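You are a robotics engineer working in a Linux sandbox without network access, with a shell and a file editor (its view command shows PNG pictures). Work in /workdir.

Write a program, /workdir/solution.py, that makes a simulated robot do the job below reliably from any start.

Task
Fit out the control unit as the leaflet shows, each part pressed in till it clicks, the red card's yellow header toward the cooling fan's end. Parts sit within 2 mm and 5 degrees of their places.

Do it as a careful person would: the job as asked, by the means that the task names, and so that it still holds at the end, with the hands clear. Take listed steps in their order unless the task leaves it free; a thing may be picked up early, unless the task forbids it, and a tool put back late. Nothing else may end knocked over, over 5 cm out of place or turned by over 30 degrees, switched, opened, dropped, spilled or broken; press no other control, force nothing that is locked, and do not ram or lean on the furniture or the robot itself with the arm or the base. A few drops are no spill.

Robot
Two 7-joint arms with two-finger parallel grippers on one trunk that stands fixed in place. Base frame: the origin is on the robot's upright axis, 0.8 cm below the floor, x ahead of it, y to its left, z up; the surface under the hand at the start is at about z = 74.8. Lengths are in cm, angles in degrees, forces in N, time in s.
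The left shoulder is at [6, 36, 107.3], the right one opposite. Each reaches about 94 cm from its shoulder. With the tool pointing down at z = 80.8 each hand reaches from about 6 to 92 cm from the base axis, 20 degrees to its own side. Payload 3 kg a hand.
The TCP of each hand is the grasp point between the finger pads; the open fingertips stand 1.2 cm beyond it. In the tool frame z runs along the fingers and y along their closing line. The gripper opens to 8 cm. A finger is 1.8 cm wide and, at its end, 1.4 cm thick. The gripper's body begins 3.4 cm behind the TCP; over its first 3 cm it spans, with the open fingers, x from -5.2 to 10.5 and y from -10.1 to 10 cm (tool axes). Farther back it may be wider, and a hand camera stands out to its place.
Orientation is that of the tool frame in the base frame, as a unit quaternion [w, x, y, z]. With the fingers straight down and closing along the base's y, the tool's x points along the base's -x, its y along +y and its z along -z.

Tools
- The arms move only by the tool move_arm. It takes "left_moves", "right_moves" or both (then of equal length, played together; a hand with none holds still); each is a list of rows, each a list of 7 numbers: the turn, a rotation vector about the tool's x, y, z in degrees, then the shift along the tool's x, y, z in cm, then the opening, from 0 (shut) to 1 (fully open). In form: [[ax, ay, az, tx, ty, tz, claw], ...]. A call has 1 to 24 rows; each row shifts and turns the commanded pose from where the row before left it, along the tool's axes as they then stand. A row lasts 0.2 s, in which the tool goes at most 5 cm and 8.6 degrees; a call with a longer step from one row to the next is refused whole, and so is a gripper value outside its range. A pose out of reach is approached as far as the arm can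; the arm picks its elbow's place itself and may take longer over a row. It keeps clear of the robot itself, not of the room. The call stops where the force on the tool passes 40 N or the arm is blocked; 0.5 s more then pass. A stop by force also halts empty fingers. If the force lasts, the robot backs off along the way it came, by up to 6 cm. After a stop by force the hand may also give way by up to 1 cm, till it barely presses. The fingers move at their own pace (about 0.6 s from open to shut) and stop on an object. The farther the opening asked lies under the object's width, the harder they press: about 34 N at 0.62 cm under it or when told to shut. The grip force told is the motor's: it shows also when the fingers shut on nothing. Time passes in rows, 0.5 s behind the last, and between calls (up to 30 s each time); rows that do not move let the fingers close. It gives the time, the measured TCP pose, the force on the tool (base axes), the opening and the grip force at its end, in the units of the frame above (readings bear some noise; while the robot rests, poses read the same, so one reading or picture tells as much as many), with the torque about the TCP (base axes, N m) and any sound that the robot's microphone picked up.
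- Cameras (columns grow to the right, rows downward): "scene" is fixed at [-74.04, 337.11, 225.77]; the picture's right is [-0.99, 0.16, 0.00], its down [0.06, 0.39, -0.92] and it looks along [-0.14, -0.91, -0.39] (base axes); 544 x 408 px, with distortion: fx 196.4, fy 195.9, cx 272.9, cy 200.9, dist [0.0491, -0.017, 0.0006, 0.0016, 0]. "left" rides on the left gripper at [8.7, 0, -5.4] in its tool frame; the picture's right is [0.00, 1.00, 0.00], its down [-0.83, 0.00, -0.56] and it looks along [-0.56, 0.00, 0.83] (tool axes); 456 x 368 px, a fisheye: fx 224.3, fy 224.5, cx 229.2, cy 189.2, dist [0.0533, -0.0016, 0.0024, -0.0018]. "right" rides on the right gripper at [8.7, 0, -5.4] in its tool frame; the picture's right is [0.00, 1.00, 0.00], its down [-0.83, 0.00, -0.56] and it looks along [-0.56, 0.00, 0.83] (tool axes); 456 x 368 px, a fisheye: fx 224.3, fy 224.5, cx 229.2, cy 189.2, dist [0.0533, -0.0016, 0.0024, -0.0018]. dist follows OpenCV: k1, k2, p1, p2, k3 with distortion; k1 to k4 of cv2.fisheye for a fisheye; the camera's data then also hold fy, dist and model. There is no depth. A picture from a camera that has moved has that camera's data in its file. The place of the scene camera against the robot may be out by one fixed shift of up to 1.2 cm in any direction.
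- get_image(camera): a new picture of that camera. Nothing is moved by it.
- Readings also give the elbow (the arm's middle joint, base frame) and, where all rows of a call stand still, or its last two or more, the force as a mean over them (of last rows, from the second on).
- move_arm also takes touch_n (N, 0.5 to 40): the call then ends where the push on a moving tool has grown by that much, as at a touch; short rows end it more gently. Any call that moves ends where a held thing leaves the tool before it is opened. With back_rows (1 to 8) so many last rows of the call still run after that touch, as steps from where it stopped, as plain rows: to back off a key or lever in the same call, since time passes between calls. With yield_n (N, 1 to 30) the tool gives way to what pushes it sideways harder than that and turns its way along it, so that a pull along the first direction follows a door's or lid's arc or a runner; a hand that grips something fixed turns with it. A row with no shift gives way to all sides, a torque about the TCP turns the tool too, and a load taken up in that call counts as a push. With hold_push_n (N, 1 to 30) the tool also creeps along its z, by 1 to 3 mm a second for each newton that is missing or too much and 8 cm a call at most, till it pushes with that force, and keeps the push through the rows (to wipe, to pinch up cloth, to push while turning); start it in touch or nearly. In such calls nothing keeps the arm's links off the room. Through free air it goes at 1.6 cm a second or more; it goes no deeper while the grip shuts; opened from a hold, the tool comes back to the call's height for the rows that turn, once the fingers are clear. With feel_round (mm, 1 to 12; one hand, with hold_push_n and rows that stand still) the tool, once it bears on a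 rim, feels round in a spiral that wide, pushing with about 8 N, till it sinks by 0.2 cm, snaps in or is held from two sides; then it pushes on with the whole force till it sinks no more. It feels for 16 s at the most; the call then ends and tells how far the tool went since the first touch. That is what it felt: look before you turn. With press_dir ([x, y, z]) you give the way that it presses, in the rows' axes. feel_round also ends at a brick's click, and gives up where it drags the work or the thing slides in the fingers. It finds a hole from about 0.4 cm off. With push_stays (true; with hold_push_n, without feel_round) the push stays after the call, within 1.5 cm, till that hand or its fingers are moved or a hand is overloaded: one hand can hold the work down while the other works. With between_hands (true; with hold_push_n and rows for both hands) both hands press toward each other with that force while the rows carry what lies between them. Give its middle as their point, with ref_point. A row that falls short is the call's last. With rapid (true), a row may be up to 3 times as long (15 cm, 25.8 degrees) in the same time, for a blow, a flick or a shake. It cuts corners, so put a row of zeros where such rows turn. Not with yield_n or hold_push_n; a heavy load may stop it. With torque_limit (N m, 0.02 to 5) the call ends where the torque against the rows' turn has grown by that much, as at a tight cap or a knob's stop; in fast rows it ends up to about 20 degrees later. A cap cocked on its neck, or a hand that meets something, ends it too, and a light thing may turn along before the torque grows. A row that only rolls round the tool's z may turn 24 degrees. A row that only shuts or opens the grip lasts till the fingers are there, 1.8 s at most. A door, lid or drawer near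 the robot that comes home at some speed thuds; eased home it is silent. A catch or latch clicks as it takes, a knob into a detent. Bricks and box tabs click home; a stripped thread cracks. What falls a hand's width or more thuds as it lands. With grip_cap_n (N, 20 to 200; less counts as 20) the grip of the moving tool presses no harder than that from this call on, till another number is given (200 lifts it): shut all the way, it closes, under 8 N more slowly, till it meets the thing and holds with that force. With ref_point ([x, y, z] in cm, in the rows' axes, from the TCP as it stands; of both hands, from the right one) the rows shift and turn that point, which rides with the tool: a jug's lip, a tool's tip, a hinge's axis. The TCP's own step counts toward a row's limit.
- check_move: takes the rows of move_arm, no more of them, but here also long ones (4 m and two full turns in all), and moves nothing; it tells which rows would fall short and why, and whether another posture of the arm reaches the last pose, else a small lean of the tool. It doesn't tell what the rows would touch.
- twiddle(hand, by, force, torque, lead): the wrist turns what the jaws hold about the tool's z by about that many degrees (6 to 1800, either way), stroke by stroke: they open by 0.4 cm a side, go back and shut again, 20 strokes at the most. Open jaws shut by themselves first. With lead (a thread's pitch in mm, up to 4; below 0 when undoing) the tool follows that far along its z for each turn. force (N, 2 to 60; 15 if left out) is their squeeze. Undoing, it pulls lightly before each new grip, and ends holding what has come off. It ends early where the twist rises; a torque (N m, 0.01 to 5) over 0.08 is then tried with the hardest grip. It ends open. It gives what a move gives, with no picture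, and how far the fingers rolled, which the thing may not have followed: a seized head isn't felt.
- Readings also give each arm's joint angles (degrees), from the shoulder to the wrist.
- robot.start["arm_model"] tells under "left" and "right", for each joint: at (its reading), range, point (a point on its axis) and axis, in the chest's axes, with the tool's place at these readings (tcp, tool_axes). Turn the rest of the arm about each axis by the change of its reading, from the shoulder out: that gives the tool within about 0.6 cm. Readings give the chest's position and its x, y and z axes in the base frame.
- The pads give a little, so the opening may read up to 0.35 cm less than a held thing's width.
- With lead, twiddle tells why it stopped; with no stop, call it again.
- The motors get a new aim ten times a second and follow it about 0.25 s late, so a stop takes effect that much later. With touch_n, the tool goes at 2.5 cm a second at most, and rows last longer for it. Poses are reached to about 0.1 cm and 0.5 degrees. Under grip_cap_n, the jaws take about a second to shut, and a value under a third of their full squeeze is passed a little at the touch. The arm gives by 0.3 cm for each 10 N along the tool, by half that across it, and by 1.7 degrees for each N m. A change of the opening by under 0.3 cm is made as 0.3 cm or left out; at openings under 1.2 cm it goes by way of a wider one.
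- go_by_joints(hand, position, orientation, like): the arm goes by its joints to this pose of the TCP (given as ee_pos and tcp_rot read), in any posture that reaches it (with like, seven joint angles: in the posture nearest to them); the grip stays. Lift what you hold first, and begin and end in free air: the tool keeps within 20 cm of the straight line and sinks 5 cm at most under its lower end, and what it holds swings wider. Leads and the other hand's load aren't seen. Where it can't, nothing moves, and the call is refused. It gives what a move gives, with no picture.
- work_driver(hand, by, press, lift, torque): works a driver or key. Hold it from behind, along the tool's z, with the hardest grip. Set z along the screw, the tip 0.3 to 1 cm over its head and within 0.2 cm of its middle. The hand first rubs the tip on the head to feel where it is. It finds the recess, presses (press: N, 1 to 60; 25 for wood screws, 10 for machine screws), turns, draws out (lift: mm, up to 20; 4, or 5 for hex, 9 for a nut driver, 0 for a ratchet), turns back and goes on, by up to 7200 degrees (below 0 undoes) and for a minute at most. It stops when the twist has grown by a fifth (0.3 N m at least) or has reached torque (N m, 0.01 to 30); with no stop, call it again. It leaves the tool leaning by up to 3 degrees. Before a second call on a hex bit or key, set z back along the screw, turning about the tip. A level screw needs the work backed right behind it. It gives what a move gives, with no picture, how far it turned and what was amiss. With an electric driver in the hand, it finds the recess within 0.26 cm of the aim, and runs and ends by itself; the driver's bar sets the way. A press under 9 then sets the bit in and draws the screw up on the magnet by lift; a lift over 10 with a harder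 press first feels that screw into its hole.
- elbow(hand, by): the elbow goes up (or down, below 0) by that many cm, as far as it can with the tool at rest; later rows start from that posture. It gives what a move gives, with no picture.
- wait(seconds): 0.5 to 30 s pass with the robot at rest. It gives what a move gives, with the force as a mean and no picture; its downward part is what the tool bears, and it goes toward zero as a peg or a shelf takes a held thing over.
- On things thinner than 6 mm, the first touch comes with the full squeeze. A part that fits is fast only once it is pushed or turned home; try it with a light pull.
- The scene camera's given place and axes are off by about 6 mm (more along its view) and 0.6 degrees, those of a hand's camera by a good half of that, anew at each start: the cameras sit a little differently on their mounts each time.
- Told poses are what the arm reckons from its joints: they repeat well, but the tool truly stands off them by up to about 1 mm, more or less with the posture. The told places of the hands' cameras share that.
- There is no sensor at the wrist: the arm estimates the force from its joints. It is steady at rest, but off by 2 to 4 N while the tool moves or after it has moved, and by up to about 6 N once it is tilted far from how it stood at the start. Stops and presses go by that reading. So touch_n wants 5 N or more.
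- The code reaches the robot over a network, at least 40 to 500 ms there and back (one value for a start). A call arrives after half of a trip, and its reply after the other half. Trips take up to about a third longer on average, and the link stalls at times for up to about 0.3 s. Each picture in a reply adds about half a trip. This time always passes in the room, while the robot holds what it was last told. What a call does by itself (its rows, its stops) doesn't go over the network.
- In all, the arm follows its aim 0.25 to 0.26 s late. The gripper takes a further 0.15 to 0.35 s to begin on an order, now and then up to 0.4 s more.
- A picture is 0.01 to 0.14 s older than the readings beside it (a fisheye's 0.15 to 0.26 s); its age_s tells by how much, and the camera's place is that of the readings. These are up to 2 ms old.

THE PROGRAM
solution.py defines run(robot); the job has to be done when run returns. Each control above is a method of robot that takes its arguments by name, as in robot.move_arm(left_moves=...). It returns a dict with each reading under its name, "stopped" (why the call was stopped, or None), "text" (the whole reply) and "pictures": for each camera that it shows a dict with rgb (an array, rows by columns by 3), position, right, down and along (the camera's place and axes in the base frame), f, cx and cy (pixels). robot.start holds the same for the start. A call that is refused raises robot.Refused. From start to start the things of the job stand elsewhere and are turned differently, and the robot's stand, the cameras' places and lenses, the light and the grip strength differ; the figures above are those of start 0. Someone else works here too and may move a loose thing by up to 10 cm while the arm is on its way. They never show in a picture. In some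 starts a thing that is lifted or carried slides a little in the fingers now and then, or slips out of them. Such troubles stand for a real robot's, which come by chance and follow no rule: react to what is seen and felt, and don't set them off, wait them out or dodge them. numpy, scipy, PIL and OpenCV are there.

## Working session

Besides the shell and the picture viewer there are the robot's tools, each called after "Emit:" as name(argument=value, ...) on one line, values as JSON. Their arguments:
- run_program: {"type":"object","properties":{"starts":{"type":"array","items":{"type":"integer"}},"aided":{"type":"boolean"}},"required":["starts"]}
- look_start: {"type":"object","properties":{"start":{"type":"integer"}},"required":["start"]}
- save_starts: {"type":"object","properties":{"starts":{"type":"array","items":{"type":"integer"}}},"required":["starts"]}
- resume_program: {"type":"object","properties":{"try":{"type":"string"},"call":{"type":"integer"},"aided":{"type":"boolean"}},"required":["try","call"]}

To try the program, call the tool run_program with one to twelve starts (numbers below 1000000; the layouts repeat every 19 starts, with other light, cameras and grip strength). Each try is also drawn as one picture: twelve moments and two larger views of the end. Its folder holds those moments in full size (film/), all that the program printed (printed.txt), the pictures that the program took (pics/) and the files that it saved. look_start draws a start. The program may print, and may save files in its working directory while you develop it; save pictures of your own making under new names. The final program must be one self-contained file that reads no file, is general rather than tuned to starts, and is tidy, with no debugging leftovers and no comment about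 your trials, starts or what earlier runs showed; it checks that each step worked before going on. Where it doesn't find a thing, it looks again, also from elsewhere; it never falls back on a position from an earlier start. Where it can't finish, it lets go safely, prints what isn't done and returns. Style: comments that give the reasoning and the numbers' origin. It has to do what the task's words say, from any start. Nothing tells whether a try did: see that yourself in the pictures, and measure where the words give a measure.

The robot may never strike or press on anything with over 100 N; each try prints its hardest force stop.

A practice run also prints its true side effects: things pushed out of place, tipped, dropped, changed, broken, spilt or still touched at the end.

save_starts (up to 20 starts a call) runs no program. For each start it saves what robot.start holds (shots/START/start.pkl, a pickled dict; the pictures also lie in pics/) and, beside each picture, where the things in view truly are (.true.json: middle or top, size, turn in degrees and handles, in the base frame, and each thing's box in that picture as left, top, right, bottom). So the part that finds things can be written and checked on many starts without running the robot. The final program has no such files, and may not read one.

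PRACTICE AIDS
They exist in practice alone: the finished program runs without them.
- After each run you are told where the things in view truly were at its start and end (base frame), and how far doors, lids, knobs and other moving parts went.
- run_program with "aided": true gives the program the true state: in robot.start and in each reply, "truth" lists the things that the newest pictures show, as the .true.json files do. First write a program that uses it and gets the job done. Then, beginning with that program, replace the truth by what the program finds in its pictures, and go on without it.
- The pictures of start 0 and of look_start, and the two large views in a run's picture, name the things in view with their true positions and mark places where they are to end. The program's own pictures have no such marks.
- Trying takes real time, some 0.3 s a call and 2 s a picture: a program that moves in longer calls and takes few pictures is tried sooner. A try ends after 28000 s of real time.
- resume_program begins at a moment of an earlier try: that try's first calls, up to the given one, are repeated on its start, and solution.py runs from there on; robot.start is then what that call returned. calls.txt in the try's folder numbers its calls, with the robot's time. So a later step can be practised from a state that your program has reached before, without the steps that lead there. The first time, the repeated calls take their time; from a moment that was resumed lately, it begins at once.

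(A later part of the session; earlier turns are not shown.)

```bash
cd /workdir && cat src/10_geometry.py src/20_kit.py src/30_arm.py
```

```text
"""Fit out the control unit as its leaflet shows.

The hand cameras find the board and are calibrated on it. Then each part, in
the leaflet's order, is looked at from close by, picked up, turned upright by
passing it from hand to hand (the hand is too bulky to tip by 90 degrees next
to the bench), lined up with its socket by sight and pressed in till it clicks.

Lengths are in cm, angles in degrees, forces in N; poses are 4 x 4 matrices.
"""
import itertools
from copy import copy
from dataclasses import dataclass, replace
from functools import cached_property, partial

import cv2
import numpy as np
from scipy.ndimage import gaussian_filter, gaussian_filter1d, map_coordinates
from scipy.optimize import least_squares
from scipy.sparse.csgraph import dijkstra
from scipy.spatial.transform import Rotation


class Trouble(Exception):
    """A step did not work out; the caller may look again and repeat it."""


class Slip(Trouble):
    """A part fell out of the fingers at this point."""

    def __init__(self, kind, point):
        super().__init__(f"the {kind.name} slipped out of the fingers")
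        self.kind, self.point = kind, point


# ------------------------------------------------------------------ geometry

RANDOM = np.random.default_rng(0)
X, Y, Z = np.eye(3)
CORNERS = np.array(list(itertools.product((-1.0, 1.0), repeat=3)))


def unit(v):
    v = np.asarray(v, float)
    return v / (np.linalg.norm(v, axis=-1, keepdims=True) + 1e-12)


def shift(*offset):
    T = np.eye(4)
    T[:3, 3] = np.ravel(offset)
    return T


def turn(rotation_vector):
    T = np.eye(4)
    T[:3, :3] = Rotation.from_rotvec(rotation_vector, degrees=True).as_matrix()
    return T


def frame(x, z, origin=(0, 0, 0)):
    """The pose with this z axis whose x axis lies as near to x as it can."""
    T = shift(origin)
    T[:3, 2] = unit(z)
    T[:3, 1] = unit(np.cross(z, x))
    T[:3, 0] = np.cross(T[:3, 1], T[:3, 2])
    return T


def nudge(step):
    """The pose for a shift (first three numbers) and a rotation vector."""
    return shift(step[:3]) @ turn(step[3:])


def raised(T, by):
    return shift(0, 0, by) @ T


def inverse(T):
    return np.linalg.inv(T)


def place(T, points):
    return np.asarray(points, float) @ T[:3, :3].T + T[:3, 3]


def difference(A, B):
    """Shift and rotation vector that lead from pose A to pose B, in A's axes."""
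    D = inverse(A) @ B
    return np.r_[D[:3, 3], Rotation.from_matrix(D[:3, :3]).as_rotvec(degrees=True)]


def distance(A, B):
    """How far apart two poses are, in cm and in degrees."""
    return np.linalg.norm(difference(A, B).reshape(2, 3), axis=1)


class Boxes:
    """A set of oriented boxes: poses (..., n, 4, 4) and half sizes (n, 3)."""

    def __init__(self, poses=(), halves=()):
        self.halves = np.asarray(halves, float).reshape(-1, 3)
        self.poses = np.asarray(poses, float) if len(self.halves) else np.zeros((0, 4, 4))

    @classmethod
    def spanning(cls, ranges):
        """Boxes from rows of (x0, x1, y0, y1, z0, z1)."""
        r = np.asarray(ranges, float).reshape(-1, 3, 2)
        return cls([shift(c) for c in r.mean(2)], abs(r[..., 1] - r[..., 0]) / 2)

    def __getitem__(self, which):
        return Boxes(self.poses[which], self.halves[which])

    def __add__(self, other):
        return Boxes(np.concatenate([self.poses, other.poses], -3), np.vstack([self.halves, other.halves]))

    def at(self, T):
        """The boxes carried to a pose, or to each of a stack of poses."""
        return Boxes(np.asarray(T)[..., None, :, :] @ self.poses, self.halves)

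    def grown(self, by):
        return Boxes(self.poses, self.halves + np.asarray(by, float).reshape(-1, 1))

    def lowest(self):
        return (self.poses[..., 2, 3] - (abs(self.poses[..., 2, :3]) * self.halves).sum(-1)).min(-1)

    def contain(self, points):
        local = (points - self.poses[:, None, :3, 3]) @ self.poses[:, :3, :3]
        return (abs(local) < self.halves[:, None]).all(2).any(0)

    def hide(self, eye, points):
        """Which of the points lie behind or in a box, as seen from the eye."""
        R, centres = self.poses[:, :3, :3], self.poses[:, :3, 3]
        start = np.einsum("bi,bij->bj", eye - centres, R)[:, None]
        way = (points - eye) @ R
        way[abs(way) < 1e-9] = 1e-9
        a, b = (-self.halves[:, None] - start) / way, (self.halves[:, None] - start) / way
        enter, leave = np.minimum(a, b).max(2), np.maximum(a, b).min(2)
        return ((enter < leave) & (enter < 1) & (leave > 0)).any(0)

    def gap(self, other, enough=3.0):
        """The least distance to the other boxes for each pose of the stack (negative: overlap).

        The separating axis test gives a lower bound, which errs on the safe side.
        """
        A = self.poses.reshape(-1, len(self.halves), 4, 4)
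        out = np.full(len(A), float(enough))
        # Pairs that are far apart even with a ball round our box need no closer test.
        local = np.einsum("nabi,bij->nabj", A[:, :, None, :3, 3] - other.poses[:, :3, 3], other.poses[:, :3, :3])
        apart = np.linalg.norm(np.maximum(abs(local) - other.halves, 0), axis=-1)
        n, a, b = np.nonzero(apart - np.linalg.norm(self.halves, axis=1)[:, None] < enough)
        R = other.poses[b, :3, :3].transpose(0, 2, 1) @ A[n, a, :3, :3]
        t, M, hb, ha = local[n, a, b], abs(R), other.halves[b], self.halves[a]
        faces_b = abs(t) - hb - np.einsum("nij,nj->ni", M, ha)
        faces_a = abs(np.einsum("ni,nij->nj", t, R)) - ha - np.einsum("ni,nij->nj", hb, M)
        i, k = [1, 2, 0], [2, 0, 1]
        edges = (abs(t[:, k, None] * R[:, i] - t[:, i, None] * R[:, k])
                 - hb[:, i, None] * M[:, k] - hb[:, k, None] * M[:, i]
                 - ha[:, None, i] * M[:, :, k] - ha[:, None, k] * M[:, :, i])
        sine = np.sqrt(np.maximum(1 - R * R, 1e-12))
        edges = np.where(sine > 0.05, edges / sine, -np.inf).reshape(-1, 9)
        np.minimum.at(out, n, np.hstack([faces_a, faces_b, edges]).max(1))
        return out.reshape(self.poses.shape[:-3])


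# ------------------------------------------------------------------- the kit
# The figures are the kit's proportions, measured in close hand camera pictures
# and given for a chassis 30 cm long. The whole kit shares one scale, which is
# measured on the board at each run.
# Board frame: origin in the middle of the circuit board's top, x toward the
# fan's end, y toward the relays. Part frame: origin in the middle of the body,
# axes as the board's when the part is fitted.

BOARD_HEIGHT = 1.6  # the circuit board's top over the bench
# Colours that the pictures do not tell apart for certain.
FAMILY = {"orange": "warm", "red": "warm", "yellow": "warm", "brass": "warm", "socket": "black", "header": "green"}


@dataclass(frozen=True)
class Solid:
    """An upright block or cylinder of one colour."""
    colour: str
    middle: tuple
    size: tuple
    round: bool = False
    bevel: float = 0.0  # the radius of its edges

    @property
    def family(self):
        return FAMILY.get(self.colour, self.colour)

    def vertices(self, scale):
        unit_shape = CORNERS
        if self.round:
            unit_shape = np.array([(np.cos(a), np.sin(a), z) for a in np.arange(20) * np.pi / 10 for z in (-1, 1)])
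        return scale * (unit_shape * self.size / 2 + self.middle)


def boxes_of(solids, scale):
    return Boxes([shift(scale * np.array(s.middle)) for s in solids], [scale / 2 * np.array(s.size) for s in solids])


@dataclass(frozen=True)
class Kind:
    name: str
    colour: str
    size: tuple
    turns: int = 2       # in so many ways round its z axis does it fit
    extras: tuple = ()   # further solids on the body
    hold: float = 1.15   # how far the fingertips may reach down from its top and still clear the socket
    ways: int = 0        # wire entries of a terminal block

    @property
    def solids(self):
        return (Solid(self.colour, (0, 0, 0), self.size, self.turns > 4, 0.12),) + self.extras

    @property
    def outlined(self):
        """The solids whose outlines stand out from what lies behind them."""
        return self.solids[1:2] if self is CARD else self.solids[:1] if self is FAN else self.solids


RELAY, FUSE = (2.1, 2.8, 3.6), (1.2, 2.6, 2.6)
ORANGE_RELAY = Kind("orange relay", "orange", RELAY)
BLUE_RELAY = Kind("blue relay", "blue", RELAY)
ENCODER = Kind("encoder module", "white", (1.5, 4.2, 4.0))
FAN = Kind("cooling fan", "black", (4.0, 4.0, 1.6), 4, (Solid("white", (0, 0, 0.8), (1.25, 1.25, 0.02), True),), 0.85)
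YELLOW_FUSE = Kind("yellow fuse", "yellow", FUSE)
RED_FUSE = Kind("red fuse", "red", FUSE)
BLUE_FUSE = Kind("blue fuse", "blue", FUSE)
PILLAR = Kind("board pillar", "white", (1.2, 1.2, 2.4), 12, (Solid("white", (0, 0, 1.53), (0.45, 0.45, 0.66), True),))
# The card's "body" is its shield can, by which it is held.
CARD = Kind("logic card", "white", (2.8, 2.8, 1.2), 1,
            (Solid("red", (0, 0, -0.73), (11.0, 5.2, 0.26)), Solid("yellow", (3.0, 0, -0.15), (0.9, 4.0, 0.9))), 0.95)
BLOCKS = {n: Kind(f"{n}-way terminal block", "green", (0.762 * n + 0.2, 1.5, 2.4), ways=n) for n in (2, 3, 4, 5)}
KINDS = (ORANGE_RELAY, BLUE_RELAY, ENCODER, FAN, YELLOW_FUSE, RED_FUSE, BLUE_FUSE, PILLAR, CARD, *BLOCKS.values())


@dataclass(frozen=True)
class Seat:
    kind: Kind
    x: float
    y: float
    floor: float  # height of the body's underside when the part is home
    entry: float  # how much higher it stands when it bears on the rim, stud or pins


STUDS = tuple(Solid("brass", (x, y, 0.35), (0.5, 0.5, 0.7)) for y in (1.5, -1.9) for x in (1, 10))
# Steps 2 to 8 of the leaflet (step 1 is the bare board). The print beside each
# socket agrees: 24 V is orange, 220 V blue; 20 A is yellow, 10 A red, 15 A blue.
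STEPS = (
    (Seat(ORANGE_RELAY, -12, 6.2, 0.2, 0.8), Seat(BLUE_RELAY, -7.5, 6.2, 0.2, 0.8), Seat(ORANGE_RELAY, -3, 6.2, 0.2, 0.8)),
    (Seat(ENCODER, 2, 6.2, 0.2, 0.8),),
    (Seat(FAN, 10, 6.0, 2.0, 0.5),),
    (Seat(YELLOW_FUSE, -12.5, 0, 0.2, 0.8), Seat(RED_FUSE, -9, 0, 0.2, 0.8), Seat(BLUE_FUSE, -5.5, 0, 0.2, 0.8)),
    tuple(Seat(PILLAR, *stud.middle[:2], 0.0, 0.7) for stud in STUDS),
    (Seat(CARD, 5.5, -0.2, 2.66, 0.7),),
    tuple(Seat(BLOCKS[n], x, -6.8, 0.2, 0.8) for n, x in ((3, -11), (5, -4), (2, 3), (4, 10))),
)
SEATS = sum(STEPS, ())


def socket_of(seat):
    """A socket is its part's outline plus a wall and some play on each side; the fan's is the heat sink."""
    wall, height = (0.37, 2.43) if seat.kind is FAN else (0.375, 0.99) if seat.kind.ways else (0.325, 0.93)
    size = (seat.kind.size[0] + 2 * wall, seat.kind.size[1] + 2 * wall, height)
    return Solid("header" if seat.kind.ways else "socket", (seat.x, seat.y, height / 2), size)


SOCKETS = tuple(socket_of(seat) for seat in SEATS if seat.kind not in (PILLAR, CARD))
CAPACITORS = tuple(Solid("white", (5.5, y, 0.6), (0.9, 0.9, 1.2), True) for y in (4.6, 7.2))
CHASSIS = Solid("circuit board", (0, 0, -BOARD_HEIGHT / 2), (30, 19, BOARD_HEIGHT))
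CHASSIS_RIM = tuple(Solid("white", (side * x, side * y, -BOARD_HEIGHT / 2), (*size, BOARD_HEIGHT))
                    for side in (-1, 1) for x, y, size in ((14.75, 0, (0.5, 19)), (0, 9.25, (30, 0.5))))
CIRCUIT_BOARD = Solid("circuit board", (0, 0, -0.04), (29, 18, 0))
# What shows clearly of the board: the black sockets whole, of the green ones the bright rim, and its own edge.
LANDMARKS = (CIRCUIT_BOARD, *(s if s.colour == "socket" else Solid(s.colour, (*s.middle[:2], s.size[2]), (*s.size[:2], 0))
                              for s in SOCKETS))


def seated_pose(seat, scale):
    return shift(scale * np.array([seat.x, seat.y, seat.floor + seat.kind.size[2] / 2]))


def symmetries(kind):
    return [turn(Z * 360 * i / kind.turns) for i in range(kind.turns)]


# ------------------------------------------------------------------ the arms

FINGERTIP = 1.2    # beyond the TCP
PAD = 0.9          # half a finger's width
CAMERA = frame(Y, (-0.5627, 0, 0.8266), (8.7, 0, -5.4))  # in the tool frame, as the robot's data sheet gives it
TOOL_DOWN = frame(-X, -Z)
# Where an idle hand waits: high up, off to its own side, and so far out that the upper arm does not lean back.
PARKED = (54, 58, 104)
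# Elbow up and wrist unbent: the middle of the arms' room to move.
RELAXED = np.array([0, 0, 0, 120, 0, 60, -45.0])


def hand_boxes(opening):
    """The hand in its tool frame: the data sheet's extents, split up as the other hand's camera shows them."""
    half = opening / 2
    fingers = [(-w, w, side * (half + inner), side * (half + outer), z0, z1) for side in (-1, 1)
               for w, inner, outer, z0, z1 in ((PAD, 0, 1.4, -0.5, FINGERTIP), (1.0, 0.7, 2.0, -1.4, -0.5),
                                               (1.1, 1.1, 2.7, -3.4, -1.4))]
    return Boxes.spanning(fingers + [
        (-2.3, 2.3, -10.1, 10.1, -5.5, -3.4), (-3.2, 3.2, -10.1, 10.1, -11, -5.5),  # body
        (-5.3, -2.5, -2.2, 2.2, -9, -4.2), (3.0, 11.0, -1.6, 1.6, -9.5, -4.6),      # box on its back, camera
        (-5.5, 5.5, -5.5, 5.5, -28, -11)])                                          # wrist


def padded_hand(opening):
    """The hand with a margin: small at the fingers, which have to come close to things."""
    return hand_boxes(opening).grown([0.04] * 6 + [0.35] * 5)


class Kinematics:
    """One arm's forward and inverse kinematics, for stacks of postures."""

    def __init__(self, start, side):
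        model = start["arm_model"][side]
        chest = frame(start["chest axes"][0], start["chest axes"][2], start["chest position"])
        self.zero = np.array(model["at"], float)
        self.low, self.high = np.array(model["range"], float).T
        self.points = place(chest, model["point"])
        self.axes = unit(model["axis"]) @ chest[:3, :3].T
        self.tool = chest @ frame(model["tool_axes"][0], model["tool_axes"][2], model["tcp"])
        self.cross = np.array([np.cross(np.eye(3), axis) for axis in self.axes])
        self.missed = []  # poses that the arm failed to get to, as it also keeps clear of the robot

    def forward(self, joints):
        """Tool poses, and a point on and the direction of each joint's axis."""
        angles = np.radians(np.atleast_2d(joints) - self.zero)[..., None, None]
        T = np.tile(np.eye(4), (len(angles), 1, 1))
        points, axes = [], []
        for j, K in enumerate(self.cross):
            points.append(T[:, :3, :3] @ self.points[j] + T[:, :3, 3])
            axes.append(T[:, :3, :3] @ self.axes[j])
            T[:, :3, :3] = T[:, :3, :3] @ (np.eye(3) + np.sin(angles[:, j]) * K + (1 - np.cos(angles[:, j])) * K @ K)
            T[:, :3, 3] = points[-1] - T[:, :3, :3] @ self.points[j]
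        return T @ self.tool, np.stack(points, 1), np.stack(axes, 1)

    def follow(self, poses, joints, relax=False, rounds=30):
        """Damped least squares from these postures to the poses; gives postures and whether they get there."""
        joints = np.array(np.broadcast_to(joints, (len(poses), 7)), float)
        lever = 30.0  # cm that weigh as much as a radian
        for i in range(rounds):
            T, points, axes = self.forward(joints)
            error = np.hstack([(poses[:, :3, 3] - T[:, :3, 3]) / lever,
                               Rotation.from_matrix(poses[:, :3, :3] @ T[:, :3, :3].transpose(0, 2, 1)).as_rotvec()])
            J = np.concatenate([np.cross(axes, T[:, None, :3, 3] - points) / lever, axes], 2)
            drift = np.zeros_like(joints)
            if relax and i < rounds - 12:
                drift = np.radians(0.15 * (RELAXED - joints) * [1, 1, 1, 1, 1, 1, 0]
                                   + 0.6 * (np.clip(joints, self.low + 25, self.high - 25) - joints))
            missing = error - np.einsum("nji,nj->ni", J, drift)
            step = drift + (J @ np.linalg.solve(J.transpose(0, 2, 1) @ J + 1e-3 * np.eye(6), missing[..., None]))[..., 0]
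            step /= np.maximum(1, 2 * abs(step).max(1, keepdims=True))
            joints = np.clip(joints + np.degrees(step), self.low + 2, self.high - 2)
        return joints, np.linalg.norm(error, axis=1) * lever < 0.05

    def strain(self, joints):
        """A cost for postures near a joint's stop, a stretched elbow, or an elbow swung far aside or back."""
        room = np.minimum(joints - self.low, self.high - joints)
        return (np.maximum(1 - room / 20, 0).sum(-1) * 2 + np.maximum(1 - (joints[..., 3] - 35) / 25, 0) * 2
                + np.maximum(abs(joints[..., 2]) - 40, 0) / 20 + np.maximum(-joints[..., 1], 0) / 15)

    def solve(self, poses, room=6):
        """The easiest posture for each pose, with so many degrees of room at each joint, and its strain (infinite if none)."""
        seeds = RELAXED + np.outer((-110, 0, 110), np.eye(7)[6])
        joints, reached = self.follow(np.repeat(poses, 3, 0), np.tile(seeds, (len(poses), 1)), True, 45)
        # The elbow is straight at about 27 degrees.
        reached &= (joints[:, 3] > 32 + room) & (np.minimum(joints - self.low, self.high - joints).min(1) > room)
        strain = np.where(reached, self.strain(joints), np.inf).reshape(-1, 3)
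        for missed in self.missed:  # within some 10 cm or 40 degrees
            strain += 20 * np.maximum(1 - np.linalg.norm((poses - missed) * (1, 1, 1, 0.1), axis=(1, 2)), 0)[:, None]
        return joints.reshape(-1, 3, 7)[np.arange(len(poses)), strain.argmin(1)], strain.min(1)


class Arm:
    """One arm with its gripper and camera. All calls to the robot go through here."""

    def __init__(self, link, side):
        self.link, self.side = link, side
        self.sign = 1 if side == "left" else -1
        self.kinematics = Kinematics(link.robot.start, side)
        self.shoulder = self.kinematics.points[0]
        self.claw = 1.0
        self.aim = self.pose           # the commanded pose, from which rows count
        self.told_mount = inverse(self.pose) @ told_pose(link.robot.start["pictures"][side])
        self.mount = np.zeros(6)       # the camera's true place against its told one
        self.palette = None
        self.load = None               # the Thing in the fingers, its pose in the tool frame

    def reading(self, name):
        return self.link.reply[f"{self.side}_{name}"]

    @property
    def pose(self):
        w, x, y, z = self.reading("tcp_rot")
        T = shift(self.reading("ee_pos"))
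        T[:3, :3] = Rotation.from_quat([x, y, z, w]).as_matrix()
        return T

    @property
    def joints(self):
        return np.array(self.reading("joint angles"), float)

    @property
    def opening(self):
        return self.reading("opening")

    def boxes(self):
        """The hand with what it holds, in the tool frame."""
        hand = padded_hand(max(self.opening, 8 * self.claw))
        return hand + self.load.boxes.at(self.load.pose) if self.load else hand

    def rows(self, start, goal, step=4.8, count=1):
        """Rows for a straight move; a row may go 5 cm and 8.6 degrees."""
        way = difference(start, goal)
        count = int(max(count, np.ceil(np.linalg.norm(way[:3]) / step), np.ceil(np.linalg.norm(way[3:]) / 8.3)))
        return [[float(v) for v in (*way[3:] / count, *way[:3] @ turn(way[3:] * i / count)[:3, :3] / count, self.claw)]
                for i in range(count)]

    def check_load(self):
        if self.load and "left the tool" in (self.link.reply["stopped"] or ""):
            self.link.call("wait", seconds=1.0)  # for the fingers to shut, and the part to come to rest
        if self.load and self.opening < 0.3:
            lost, self.load = self.load, None
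            raise Slip(lost.kind, place(self.pose, lost.pose[:3, 3]))

    def arrive(self, goal):
        """Note the new commanded pose, which after a stop lies where the tool got to; tells whether that is the goal."""
        off, stopped = distance(goal, self.pose), self.link.reply["stopped"]
        self.aim = goal if not stopped and (off < (0.3, 1.2)).all() else self.pose
        self.check_load()
        return not stopped and (off < (0.5, 2.5)).all()

    def trace(self, poses, step=4.8, **options):
        """Move in straight lines through these poses; tells whether the tool got to the last."""
        rows = [row for a, b in zip([self.aim, *poses], poses) for row in self.rows(a, b, step)]
        for i in range(0, len(rows), 24):
            if self.link.call("move_arm", **{self.side + "_moves": rows[i:i + 24]}, **options)["stopped"]:
                break
        return self.arrive(poses[-1])

    def move(self, goal, step=4.8, **options):
        return self.trace([goal], step, **options)

    def stay(self, rows=1, **options):
        """Rows that stand still: for the fingers to move or the tool to press."""
        self.link.call("move_arm", **{self.side + "_moves": [[0.0] * 6 + [self.claw]] * rows}, **options)
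        self.arrive(self.pose if options else self.aim)

    def grip(self, opening):
        claw = float(np.clip(opening / 8, 0, 1))
        if claw != self.claw:
            self.claw = claw
            self.stay()

    def swing(self, goal, joints):
        """Go by the joints to this pose and posture; tells whether the tool got there."""
        x, y, z, w = Rotation.from_matrix(goal[:3, :3]).as_quat().tolist()
        try:
            self.link.call("go_by_joints", hand=self.side, position=goal[:3, 3].tolist(), orientation=[w, x, y, z],
                           like=joints.tolist())
        except self.link.robot.Refused:
            return False
        return self.arrive(goal)

    def look(self):
        self.link.call("wait", seconds=0.7)  # the arm settles, and a picture is up to 0.26 s old
        self.check_load()
        return View(self.link.robot.get_image(camera=self.side)["pictures"][self.side], self)


class Link:
    """Keeps the robot's latest readings and counts the clicks it has heard."""

    def __init__(self, robot):
        self.robot, self.reply, self.clicks = robot, robot.start, 0

    def call(self, control, **arguments):
        self.reply = getattr(self.robot, control)(**arguments)
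        sound = str(self.reply.get("heard") or "")
        self.clicks += "snap" in sound or "click" in sound
        return self.reply


def move_together(goals):
    """Move both arms at once in straight lines; goals maps each arm to its pose."""
    count = max(len(arm.rows(arm.aim, goal)) for arm, goal in goals.items())
    rows = {arm.side + "_moves": arm.rows(arm.aim, goal, count=count) for arm, goal in goals.items()}
    link = next(iter(goals)).link
    for i in range(0, count, 24):
        if link.call("move_arm", **{name: r[i:i + 24] for name, r in rows.items()})["stopped"]:
            break
    return all([arm.arrive(goal) for arm, goal in goals.items()])


def tool_for_camera(eye, tilt, heading):
    """The tool pose that puts the camera at the eye, looking so far off the vertical toward this heading."""
    return shift(eye) @ turn(Z * heading) @ turn(-Y * tilt) @ frame(Y, -Z) @ inverse(CAMERA)
```

```bash
cd /workdir && cat src/40_view.py src/45_edges.py src/50_bench.py
```

```text
# ------------------------------------------------------------------ pictures

# Weights of red, green and blue for the board's own edges: black sockets and bright green
# ones against the dark green board, and that against its pale chassis.
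BOARD_CONTRASTS = {"socket": (2, -4, 0), "header": (0, 3, 0), "circuit board": (-1.5, 0, 0)}


def told_pose(picture):
    return frame(picture["right"], picture["along"], picture["position"])


class View:
    """A hand camera's picture with its fisheye model."""

    def __init__(self, picture, arm):
        self.arm, self.opening = arm, arm.opening
        self.rgb = np.asarray(picture["rgb"], np.float32)
        self.told = told_pose(picture)
        self.tool = self.told @ inverse(arm.told_mount)
        self.focal = np.array([picture["f"], picture["fy"]])
        self.centre = np.array([picture["cx"], picture["cy"]])
        self.lens = np.r_[1, picture["dist"]][::-1]
        self.held = arm.load.boxes.grown(0.3).at(self.tool @ arm.load.pose) if arm.load else Boxes()
        self.known = {}

    @property
    def pose(self):
        return self.told @ nudge(self.arm.mount)

    @property
    def eye(self):
        return self.pose[:3, 3]

    def pixels(self, points, pose=None):
        pose = self.pose if pose is None else pose
        q = (points - pose[:3, 3]) @ pose[:3, :3]
        r = np.hypot(q[..., 0], q[..., 1]) + 1e-9
        angle = np.arctan2(r, q[..., 2])
        return q[..., :2] * (angle * np.polyval(self.lens, angle ** 2) / r)[..., None] * self.focal + self.centre

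    def on_level(self, pixels, height):
        """The points at this height that the pixels show."""
        m = (pixels - self.centre) / self.focal
        r = np.linalg.norm(m, axis=-1, keepdims=True) + 1e-9
        angle = r
        for _ in range(6):
            angle = r / np.polyval(self.lens, angle ** 2)
        rays = np.concatenate([m / r * np.sin(angle), np.cos(angle)], -1) @ self.pose[:3, :3].T
        return self.eye + rays * (height - self.eye[2]) / np.minimum(rays[..., 2:], -0.02)

    def framed(self, pixels, margin=5):
        """Which pixels lie in the picture and in the lens's circle, whose radius is about 1.1 focal lengths."""
        inside = (pixels >= margin) & (pixels < np.array(self.rgb.shape[1::-1]) - margin)
        return inside.all(-1) & (np.linalg.norm(pixels - self.centre, axis=-1) < 1.08 * self.focal[0] - margin)

    def sees(self, points, blockers=Boxes()):
        """Which points are in the picture and not behind the hand, its load or the blockers."""
        front = hand_boxes(self.opening)[:8].grown(0.12).at(self.tool)  # the rest of the hand lies behind the camera
        return self.framed(self.pixels(points)) & ~(front + self.held + blockers).hide(self.eye, points)

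    def sample(self, image, pixels):
        grid = pixels.astype(np.float32).reshape(len(pixels), -1, 2)
        values = cv2.remap(image, grid[..., 0], grid[..., 1], cv2.INTER_LINEAR, borderMode=cv2.BORDER_REPLICATE)
        return values.reshape(pixels.shape[:-1] + image.shape[2:])

    @cached_property
    def tints(self):
        """Brightness, warmth (red over blue) and greenness, relative to the bench near by.

        The bench is the one large thing of even colour, so this takes out the camera's cast and the light.
        """
        def split(relative):
            light = relative.mean(2)
            red, green, blue = np.moveaxis(relative / (light[..., None] + 0.08), 2, 0)
            return light, red - blue, green - (red + blue) / 2

        smooth = cv2.GaussianBlur(self.rgb, (0, 0), 0.7)
        small = cv2.resize(smooth, None, fx=0.25, fy=0.25, interpolation=cv2.INTER_AREA)
        light, warmth, greenness = split(small / self.arm.palette)
        weight = ((abs(warmth) < 0.11) & (abs(greenness) < 0.06) & (light > 0.6) & (light < 1.6)).astype(np.float32)
        bench = ((cv2.GaussianBlur(small * weight[..., None], (0, 0), 4) + 0.01 * self.arm.palette)
                 / (cv2.GaussianBlur(weight, (0, 0), 4)[..., None] + 0.01))
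        return split(smooth / cv2.resize(bench, self.rgb.shape[1::-1]))

    def likeness(self, colour):
        """A picture that is higher by about 1 on things of this colour than on what lies round them."""
        if colour not in self.known:
            self.known[colour] = self.work_out(colour).astype(np.float32)
        return self.known[colour]

    def work_out(self, colour):
        if colour in BOARD_CONTRASTS:
            return self.rgb / self.arm.palette @ BOARD_CONTRASTS[colour]
        if colour in ("pale", "dark"):
            return np.log(self.rgb.mean(2) + 15) * (1 if colour == "pale" else -1)
        light, warmth, greenness = self.tints
        if colour == "bench":
            return 1 - np.maximum(np.hypot(warmth / 0.25, greenness / 0.16), abs(np.log(light + 0.01)) / 1.3)
        if colour == "white":  # the bench is bluish, so white has a warmth of 0.28
            cream = np.clip(warmth, -0.1, 0.3) - np.maximum(warmth - 0.45, 0)
            shade = 0.6 * np.clip(light - 1, 0, 0.4) + 2 * np.minimum(light - 0.55, 0)
            return np.maximum(3.2 * cream + shade - 2 * np.maximum(abs(greenness) - 0.05, 0), -0.3)
        if colour == "black":
            return np.clip((0.77 - light) / 0.4 - 5 * np.maximum(np.hypot(warmth - 0.13, 2 * greenness) - 0.25, 0), 0, 1.1)
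        if colour == "bright green":  # a terminal block has 2.2 times the circuit board's excess of green
            excess = greenness * (light + 0.08)
            return (excess / np.median(np.r_[excess[greenness > 0.12], [0.17] * 2000]) - 1) / 1.2
        if colour == "green":
            return np.clip(greenness / 0.42 - np.maximum(warmth - 0.3, 0), -0.3, 1.1)
        return np.clip(warmth / (-0.5 if colour == "blue" else 1.1), -0.2, 1.1)


# -------------------------------------------------- fitting outlines to edges

@dataclass
class Edges:
    """Points of a model's outline (its frame, scale 1), and the picture's edges found for them."""
    view: View
    points: np.ndarray
    pixels: np.ndarray
    normals: np.ndarray
    sought: int

    def misses(self, pose, scale, camera=None):
        return ((self.view.pixels(place(pose, scale * self.points), camera) - self.pixels) * self.normals).sum(1)


def outline(view, solid, pose, scale):
    """Points about 3 pixels apart on a solid's outline as the camera sees it, with steps outward and along it."""
    eye = place(inverse(pose), view.eye) / scale
    vertices = replace(solid, size=np.array(solid.size) - 2 * solid.bevel).vertices(1.0)
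    rays = (vertices - eye) @ frame(Z + 0.3 * X, solid.middle - eye)[:3, :3]
    ring = vertices[cv2.convexHull(np.float32(rays[:, :2] / np.maximum(rays[:, 2:], 0.1)), returnPoints=False)[:, 0]]
    spacing = 3 * np.linalg.norm(rays, axis=1).mean() / view.focal[0]
    points, steps = [], []
    for a, b in zip(ring, np.roll(ring, -1, 0)):
        length = np.linalg.norm(b - a)
        count = int(np.clip(length / spacing, 1, 30))
        keep_off = min(0.08 / (length + 1e-6), 0.5)  # blur rounds the corners
        outward = unit(np.cross(b - a, a - eye))
        along = keep_off + (1 - 2 * keep_off) * (np.arange(count)[:, None] + 0.5) / count
        points.append(a + (b - a) * along + solid.bevel * outward)
        steps.append(np.tile([0.02 * outward, 0.02 * unit(b - a)], (count, 1, 1)))
    return np.vstack(points), *np.vstack(steps).transpose(1, 0, 2)


def visible_outlines(view, solids, pose, scale, blockers):
    """For each solid: its colour, its outline's visible points, their pixels and the outward normals there."""
    own = boxes_of(solids, scale).at(pose)
    for i, solid in enumerate(solids):
        points, outward, along = outline(view, solid, pose, scale)
        world = place(pose, scale * np.array([points, points + along, points - outward]))
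        # The model's other solids hide a point if they are well in front of it, or behind it in the same colour.
        others, rays = np.arange(len(solids)) != i, unit(world[0] - view.eye)
        alike = others & [s.colour == solid.colour for s in solids]
        seen = (view.sees(world[0], blockers) & ~own[others].hide(view.eye, world[0] - 0.3 * rays)
                & ~own[alike].grown(-0.05).hide(view.eye, world[0] + 2 * rays))
        seen &= rays[:, 2] < -0.25  # flatter rays pass over the bench, and the room is full of other edges
        if seen.any():
            pixels, along, inside = view.pixels(world[:, seen])
            normals = unit(along - pixels)[:, ::-1] * (1, -1)
            yield solid.colour, points[seen], pixels, normals * np.sign(((pixels - inside) * normals).sum(1))[:, None]


def find_edges(view, solids, pose, scale, reach, blockers):
    """Look across the outline, so many pixels to each side, for where the solid's colour ends."""
    offsets = np.arange(-reach - 2, reach + 2.1, 0.5)
    found, sought = [(np.zeros((0, 3)), np.zeros((0, 2)), np.zeros((0, 2)))], 0
    for colour, points, pixels, normals in visible_outlines(view, solids, pose, scale, blockers):
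        across = pixels[:, None] + offsets[:, None] * normals[:, None]
        beside = normals[:, None, ::-1] * (1, -1)
        likeness = view.likeness(colour)
        if colour == "green":  # against the circuit board only its brightness tells
            likeness = 0.5 * likeness + 0.7 * view.likeness("bright green")
        profile, colours = (np.mean([view.sample(image, across + k * beside) for k in (-1, 0, 1)], 0) for image in (likeness, view.rgb))
        fall = -2 * gaussian_filter1d(profile, 1.3, axis=1, order=1)  # per pixel
        left, middle, right = fall[:, :-2], fall[:, 1:-1], fall[:, 2:]
        peaks = middle * (middle >= left) * (middle > right) * (abs(offsets[1:-1]) <= reach)
        rows, best = np.arange(len(points)), (peaks * np.exp(-0.5 * (offsets[1:-1] / (1.2 * reach)) ** 2)).argmax(1)
        offset = offsets[1 + best]
        # A part's likeness is not linear in the colours, which shifts its edges; the colours tell just where they lie.
        change = gaussian_filter1d(profile[..., None] if colour in BOARD_CONTRASTS else colours, 1.0, axis=1, order=1)
        for _ in range(3):
            near = np.exp(-0.5 * ((offsets - offset[:, None]) / 1.3) ** 2)
            step = np.einsum("nm,nmc->nc", near, change)
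            weights = near * np.maximum(np.einsum("nmc,nc->nm", change, step), 0) ** 2 + 1e-9 * near
            offset = weights @ offsets / weights.sum(1)
        strong = peaks[rows, best] > 0.05  # a full step, blurred over 3 pixels, gives 0.3
        found.append((points[strong], (pixels + offset[:, None] * normals)[strong], normals[strong]))
        sought += len(points)
    return Edges(view, *map(np.vstack, zip(*found)), sought)


def agreement(edges, pose, scale):
    """The share of the visible outline that has an edge within a pixel."""
    return sum((abs(e.misses(pose, scale)) < 1).sum() for e in edges) / max(sum(e.sought for e in edges), 20)


def softened(misses, width):
    """Misses that count less and less beyond this width (Cauchy's loss), as they are likely to be other edges."""
    return np.sign(misses) * width * np.sqrt(np.log1p((misses / width) ** 2))


def fit_pose(views, solids, scale, pose, leeway, reaches, blockers=Boxes()):
    """Move a model till its outline lies on the pictures' edges; gives the pose and the agreement.

    The leeway holds directions of shift and turn in the model's frame, each as long as it is uncertain.
    """
    start, x = pose, np.zeros(len(leeway))
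    for reach in reaches:
        edges = [find_edges(view, solids, pose, scale, reach, blockers) for view in views]

        def misses(x):
            off = np.concatenate([e.misses(start @ nudge(x @ leeway), scale) for e in edges])
            # The 15 or so points along an edge are off together, by about 0.3 pixels.
            return np.r_[softened(off, reach / 3), 0.3 * np.sqrt(15) * x]

        x = least_squares(misses, x, max_nfev=12).x
        pose = start @ nudge(x @ leeway)
    return pose, agreement(edges, pose, scale)


def calibrate(views, pose, scale, reaches):
    """Fit the board's pose and scale and both cameras' mounts to pictures of the board.

    Gives the pose, the scale and the worst picture's agreement, which is low if the board was moved meanwhile.
    """
    arms = list(dict.fromkeys(view.arm for view in views))
    doubt = np.array([0.25, 0.25, 0.5, 0.4, 0.4, 0.4])  # of a mount, from the data sheet
    for reach in reaches:
        edges = [find_edges(view, LANDMARKS, pose, scale, reach, Boxes()) for view in views]

        def unpack(x):
            return pose @ nudge([*x[:3], 0, 0, x[3]]), x[4], dict(zip(arms, x[5:].reshape(-1, 6)))

        def misses(x):
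            board, size, mounts = unpack(x)
            mounted = {arm: nudge(mount) for arm, mount in mounts.items()}
            return np.concatenate([e.misses(board, size, e.view.told @ mounted[e.view.arm]) for e in edges]
                                  + [np.tile(mount / doubt / 4, 40) for mount in mounts.values()])

        x = np.concatenate([[0, 0, 0, 0, scale], *(arm.mount for arm in arms)])
        pose, scale, mounts = unpack(least_squares(misses, x, loss="cauchy", f_scale=reach / 3, x_scale="jac", max_nfev=10).x)
        for arm in arms:
            arm.mount = mounts[arm]
    return pose, scale, min(agreement([e], pose, scale) for e in edges if e.sought > 50)


def leeway_along(axes, shifts, turns):
    """A leeway of so many cm along and degrees about the rows of axes; zeros are left out."""
    amounts = np.r_[shifts, turns]
    return (np.diag(amounts) @ np.kron(np.eye(2), axes))[amounts > 0]


# ---------------------------------------------------------- the bench, coarse

BENCH_GUESS = 74.3  # the data sheet's height, good to about a centimetre; the board gives the true one
CELL = 0.5
GRID = np.stack(np.meshgrid(np.arange(15, 125, CELL), np.arange(-90, 90, CELL), indexing="ij"), -1)


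def grid_at(height):
    return np.dstack([GRID, np.full(GRID.shape[:2], height)])


def cells_of(points):
    """The grid's indices for these points."""
    cells = np.clip(np.round((points[..., :2] - GRID[0, 0]) / CELL), 0, np.array(GRID.shape[:2]) - 1)
    return tuple(np.moveaxis(cells.astype(int), -1, 0))


def learn_palette(arm, views):
    """The bench's colour in this camera: the commonest colour in front of the robot."""
    points = grid_at(BENCH_GUESS)[60:130:2, 90:270:2].reshape(-1, 3)
    colours = np.vstack([v.sample(v.rgb, v.pixels(points[v.sees(points)])) for v in views if v.arm is arm])
    colour = np.median(colours, 0)
    for tolerance in (0.15, 0.08, 0.05):
        relative = colours / colour
        even = np.ptp(relative, axis=1) < tolerance * relative.mean(1)
        colour = np.median(colours[even], 0)
    arm.palette = colour.astype(np.float32)


def map_of(views, colour, height):
    """How many pictures show this colour at each grid point, and how many show the point at all."""
    points = grid_at(height).reshape(-1, 3)
    hits, looks = np.zeros((2, len(points)))
    for view in views:
        near = np.flatnonzero(np.linalg.norm(points - view.eye, axis=1) < 62)
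        for chunk in np.array_split(near[view.sees(points[near])], 4):
            looks[chunk] += 1
            hits[chunk] += view.sample(view.likeness(colour), view.pixels(points[chunk])) > 0.5
    return hits.reshape(GRID.shape[:2]), looks.reshape(GRID.shape[:2])


def disc(diameter):
    return cv2.getStructuringElement(cv2.MORPH_ELLIPSE, (int(diameter) // 2 * 2 + 1,) * 2)


def patches(mask, least):
    """The cells of each patch of a grid mask that is at least so wide, largest first; small holes don't count."""
    mask = cv2.medianBlur(mask.astype(np.uint8), 5)
    count, labels = cv2.connectedComponents(cv2.morphologyEx(mask, cv2.MORPH_OPEN, disc(least / CELL)))
    return sorted((GRID[labels == i] for i in range(1, count)), key=len, reverse=True)


def rectangle_round(points, height):
    """The smallest rectangle round the points: its pose, with x along the long side, and its size."""
    centre, size, angle = cv2.minAreaRect(np.float32(points))
    return shift(*centre, height) @ turn(Z * (angle + 90 * (size[1] > size[0]))), sorted(size, reverse=True)


def spot_board(views, height):
    """The board's rough pose and scale: a greenish rectangle on the bench with all its black sockets on one side."""
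    points = grid_at(height)
    bench, looks = map_of(views, "bench", height)
    green, black = (map_of(views, colour, height)[0] > 0.3 * looks for colour in ("green", "black"))
    for cells in patches(bench < 0.5 * looks, 9):  # the opening takes off parts that lie close by
        pose, size = rectangle_round(cells, height)
        scales = np.divide(size, CHASSIS.size[:2])
        local = place(inverse(pose), points)
        inside = (abs(local[..., :2]) < np.divide(size, 2) - 1.5).all(-1)
        if abs(scales - 1).max() < 0.22 and green[inside].mean() > 0.1:
            return pose @ turn(Z * 180 * (local[inside & black, 1].sum() < 0)), scales[0]
    raise Trouble("the board is not in sight")


def leaflet_box(cells, height):
    """The leaflet's stand, from the patch that it hides: it rises from the patch's front edge and leans back."""
    def front_length(pose):
        depth = cells @ pose[:2, 0]
        return (depth < np.percentile(depth, 0.5) + 1.5).sum()

    facing = max((turn(Z * angle) for angle in range(-45, 46)), key=front_length)
    depth, across = (cells @ facing[:2, :2]).T
    front = np.percentile(depth, 0.5) - CELL
    across = across[depth < front + 5]
    # It is 30 cm long and leans by 34 degrees; 30 degrees keep on the safe side.
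    return Boxes.spanning([(0, 15, across.min() - 1, across.max() + 1, -10, 32)]).at(facing @ shift(front, 0, height) @ turn(Y * 30))
```

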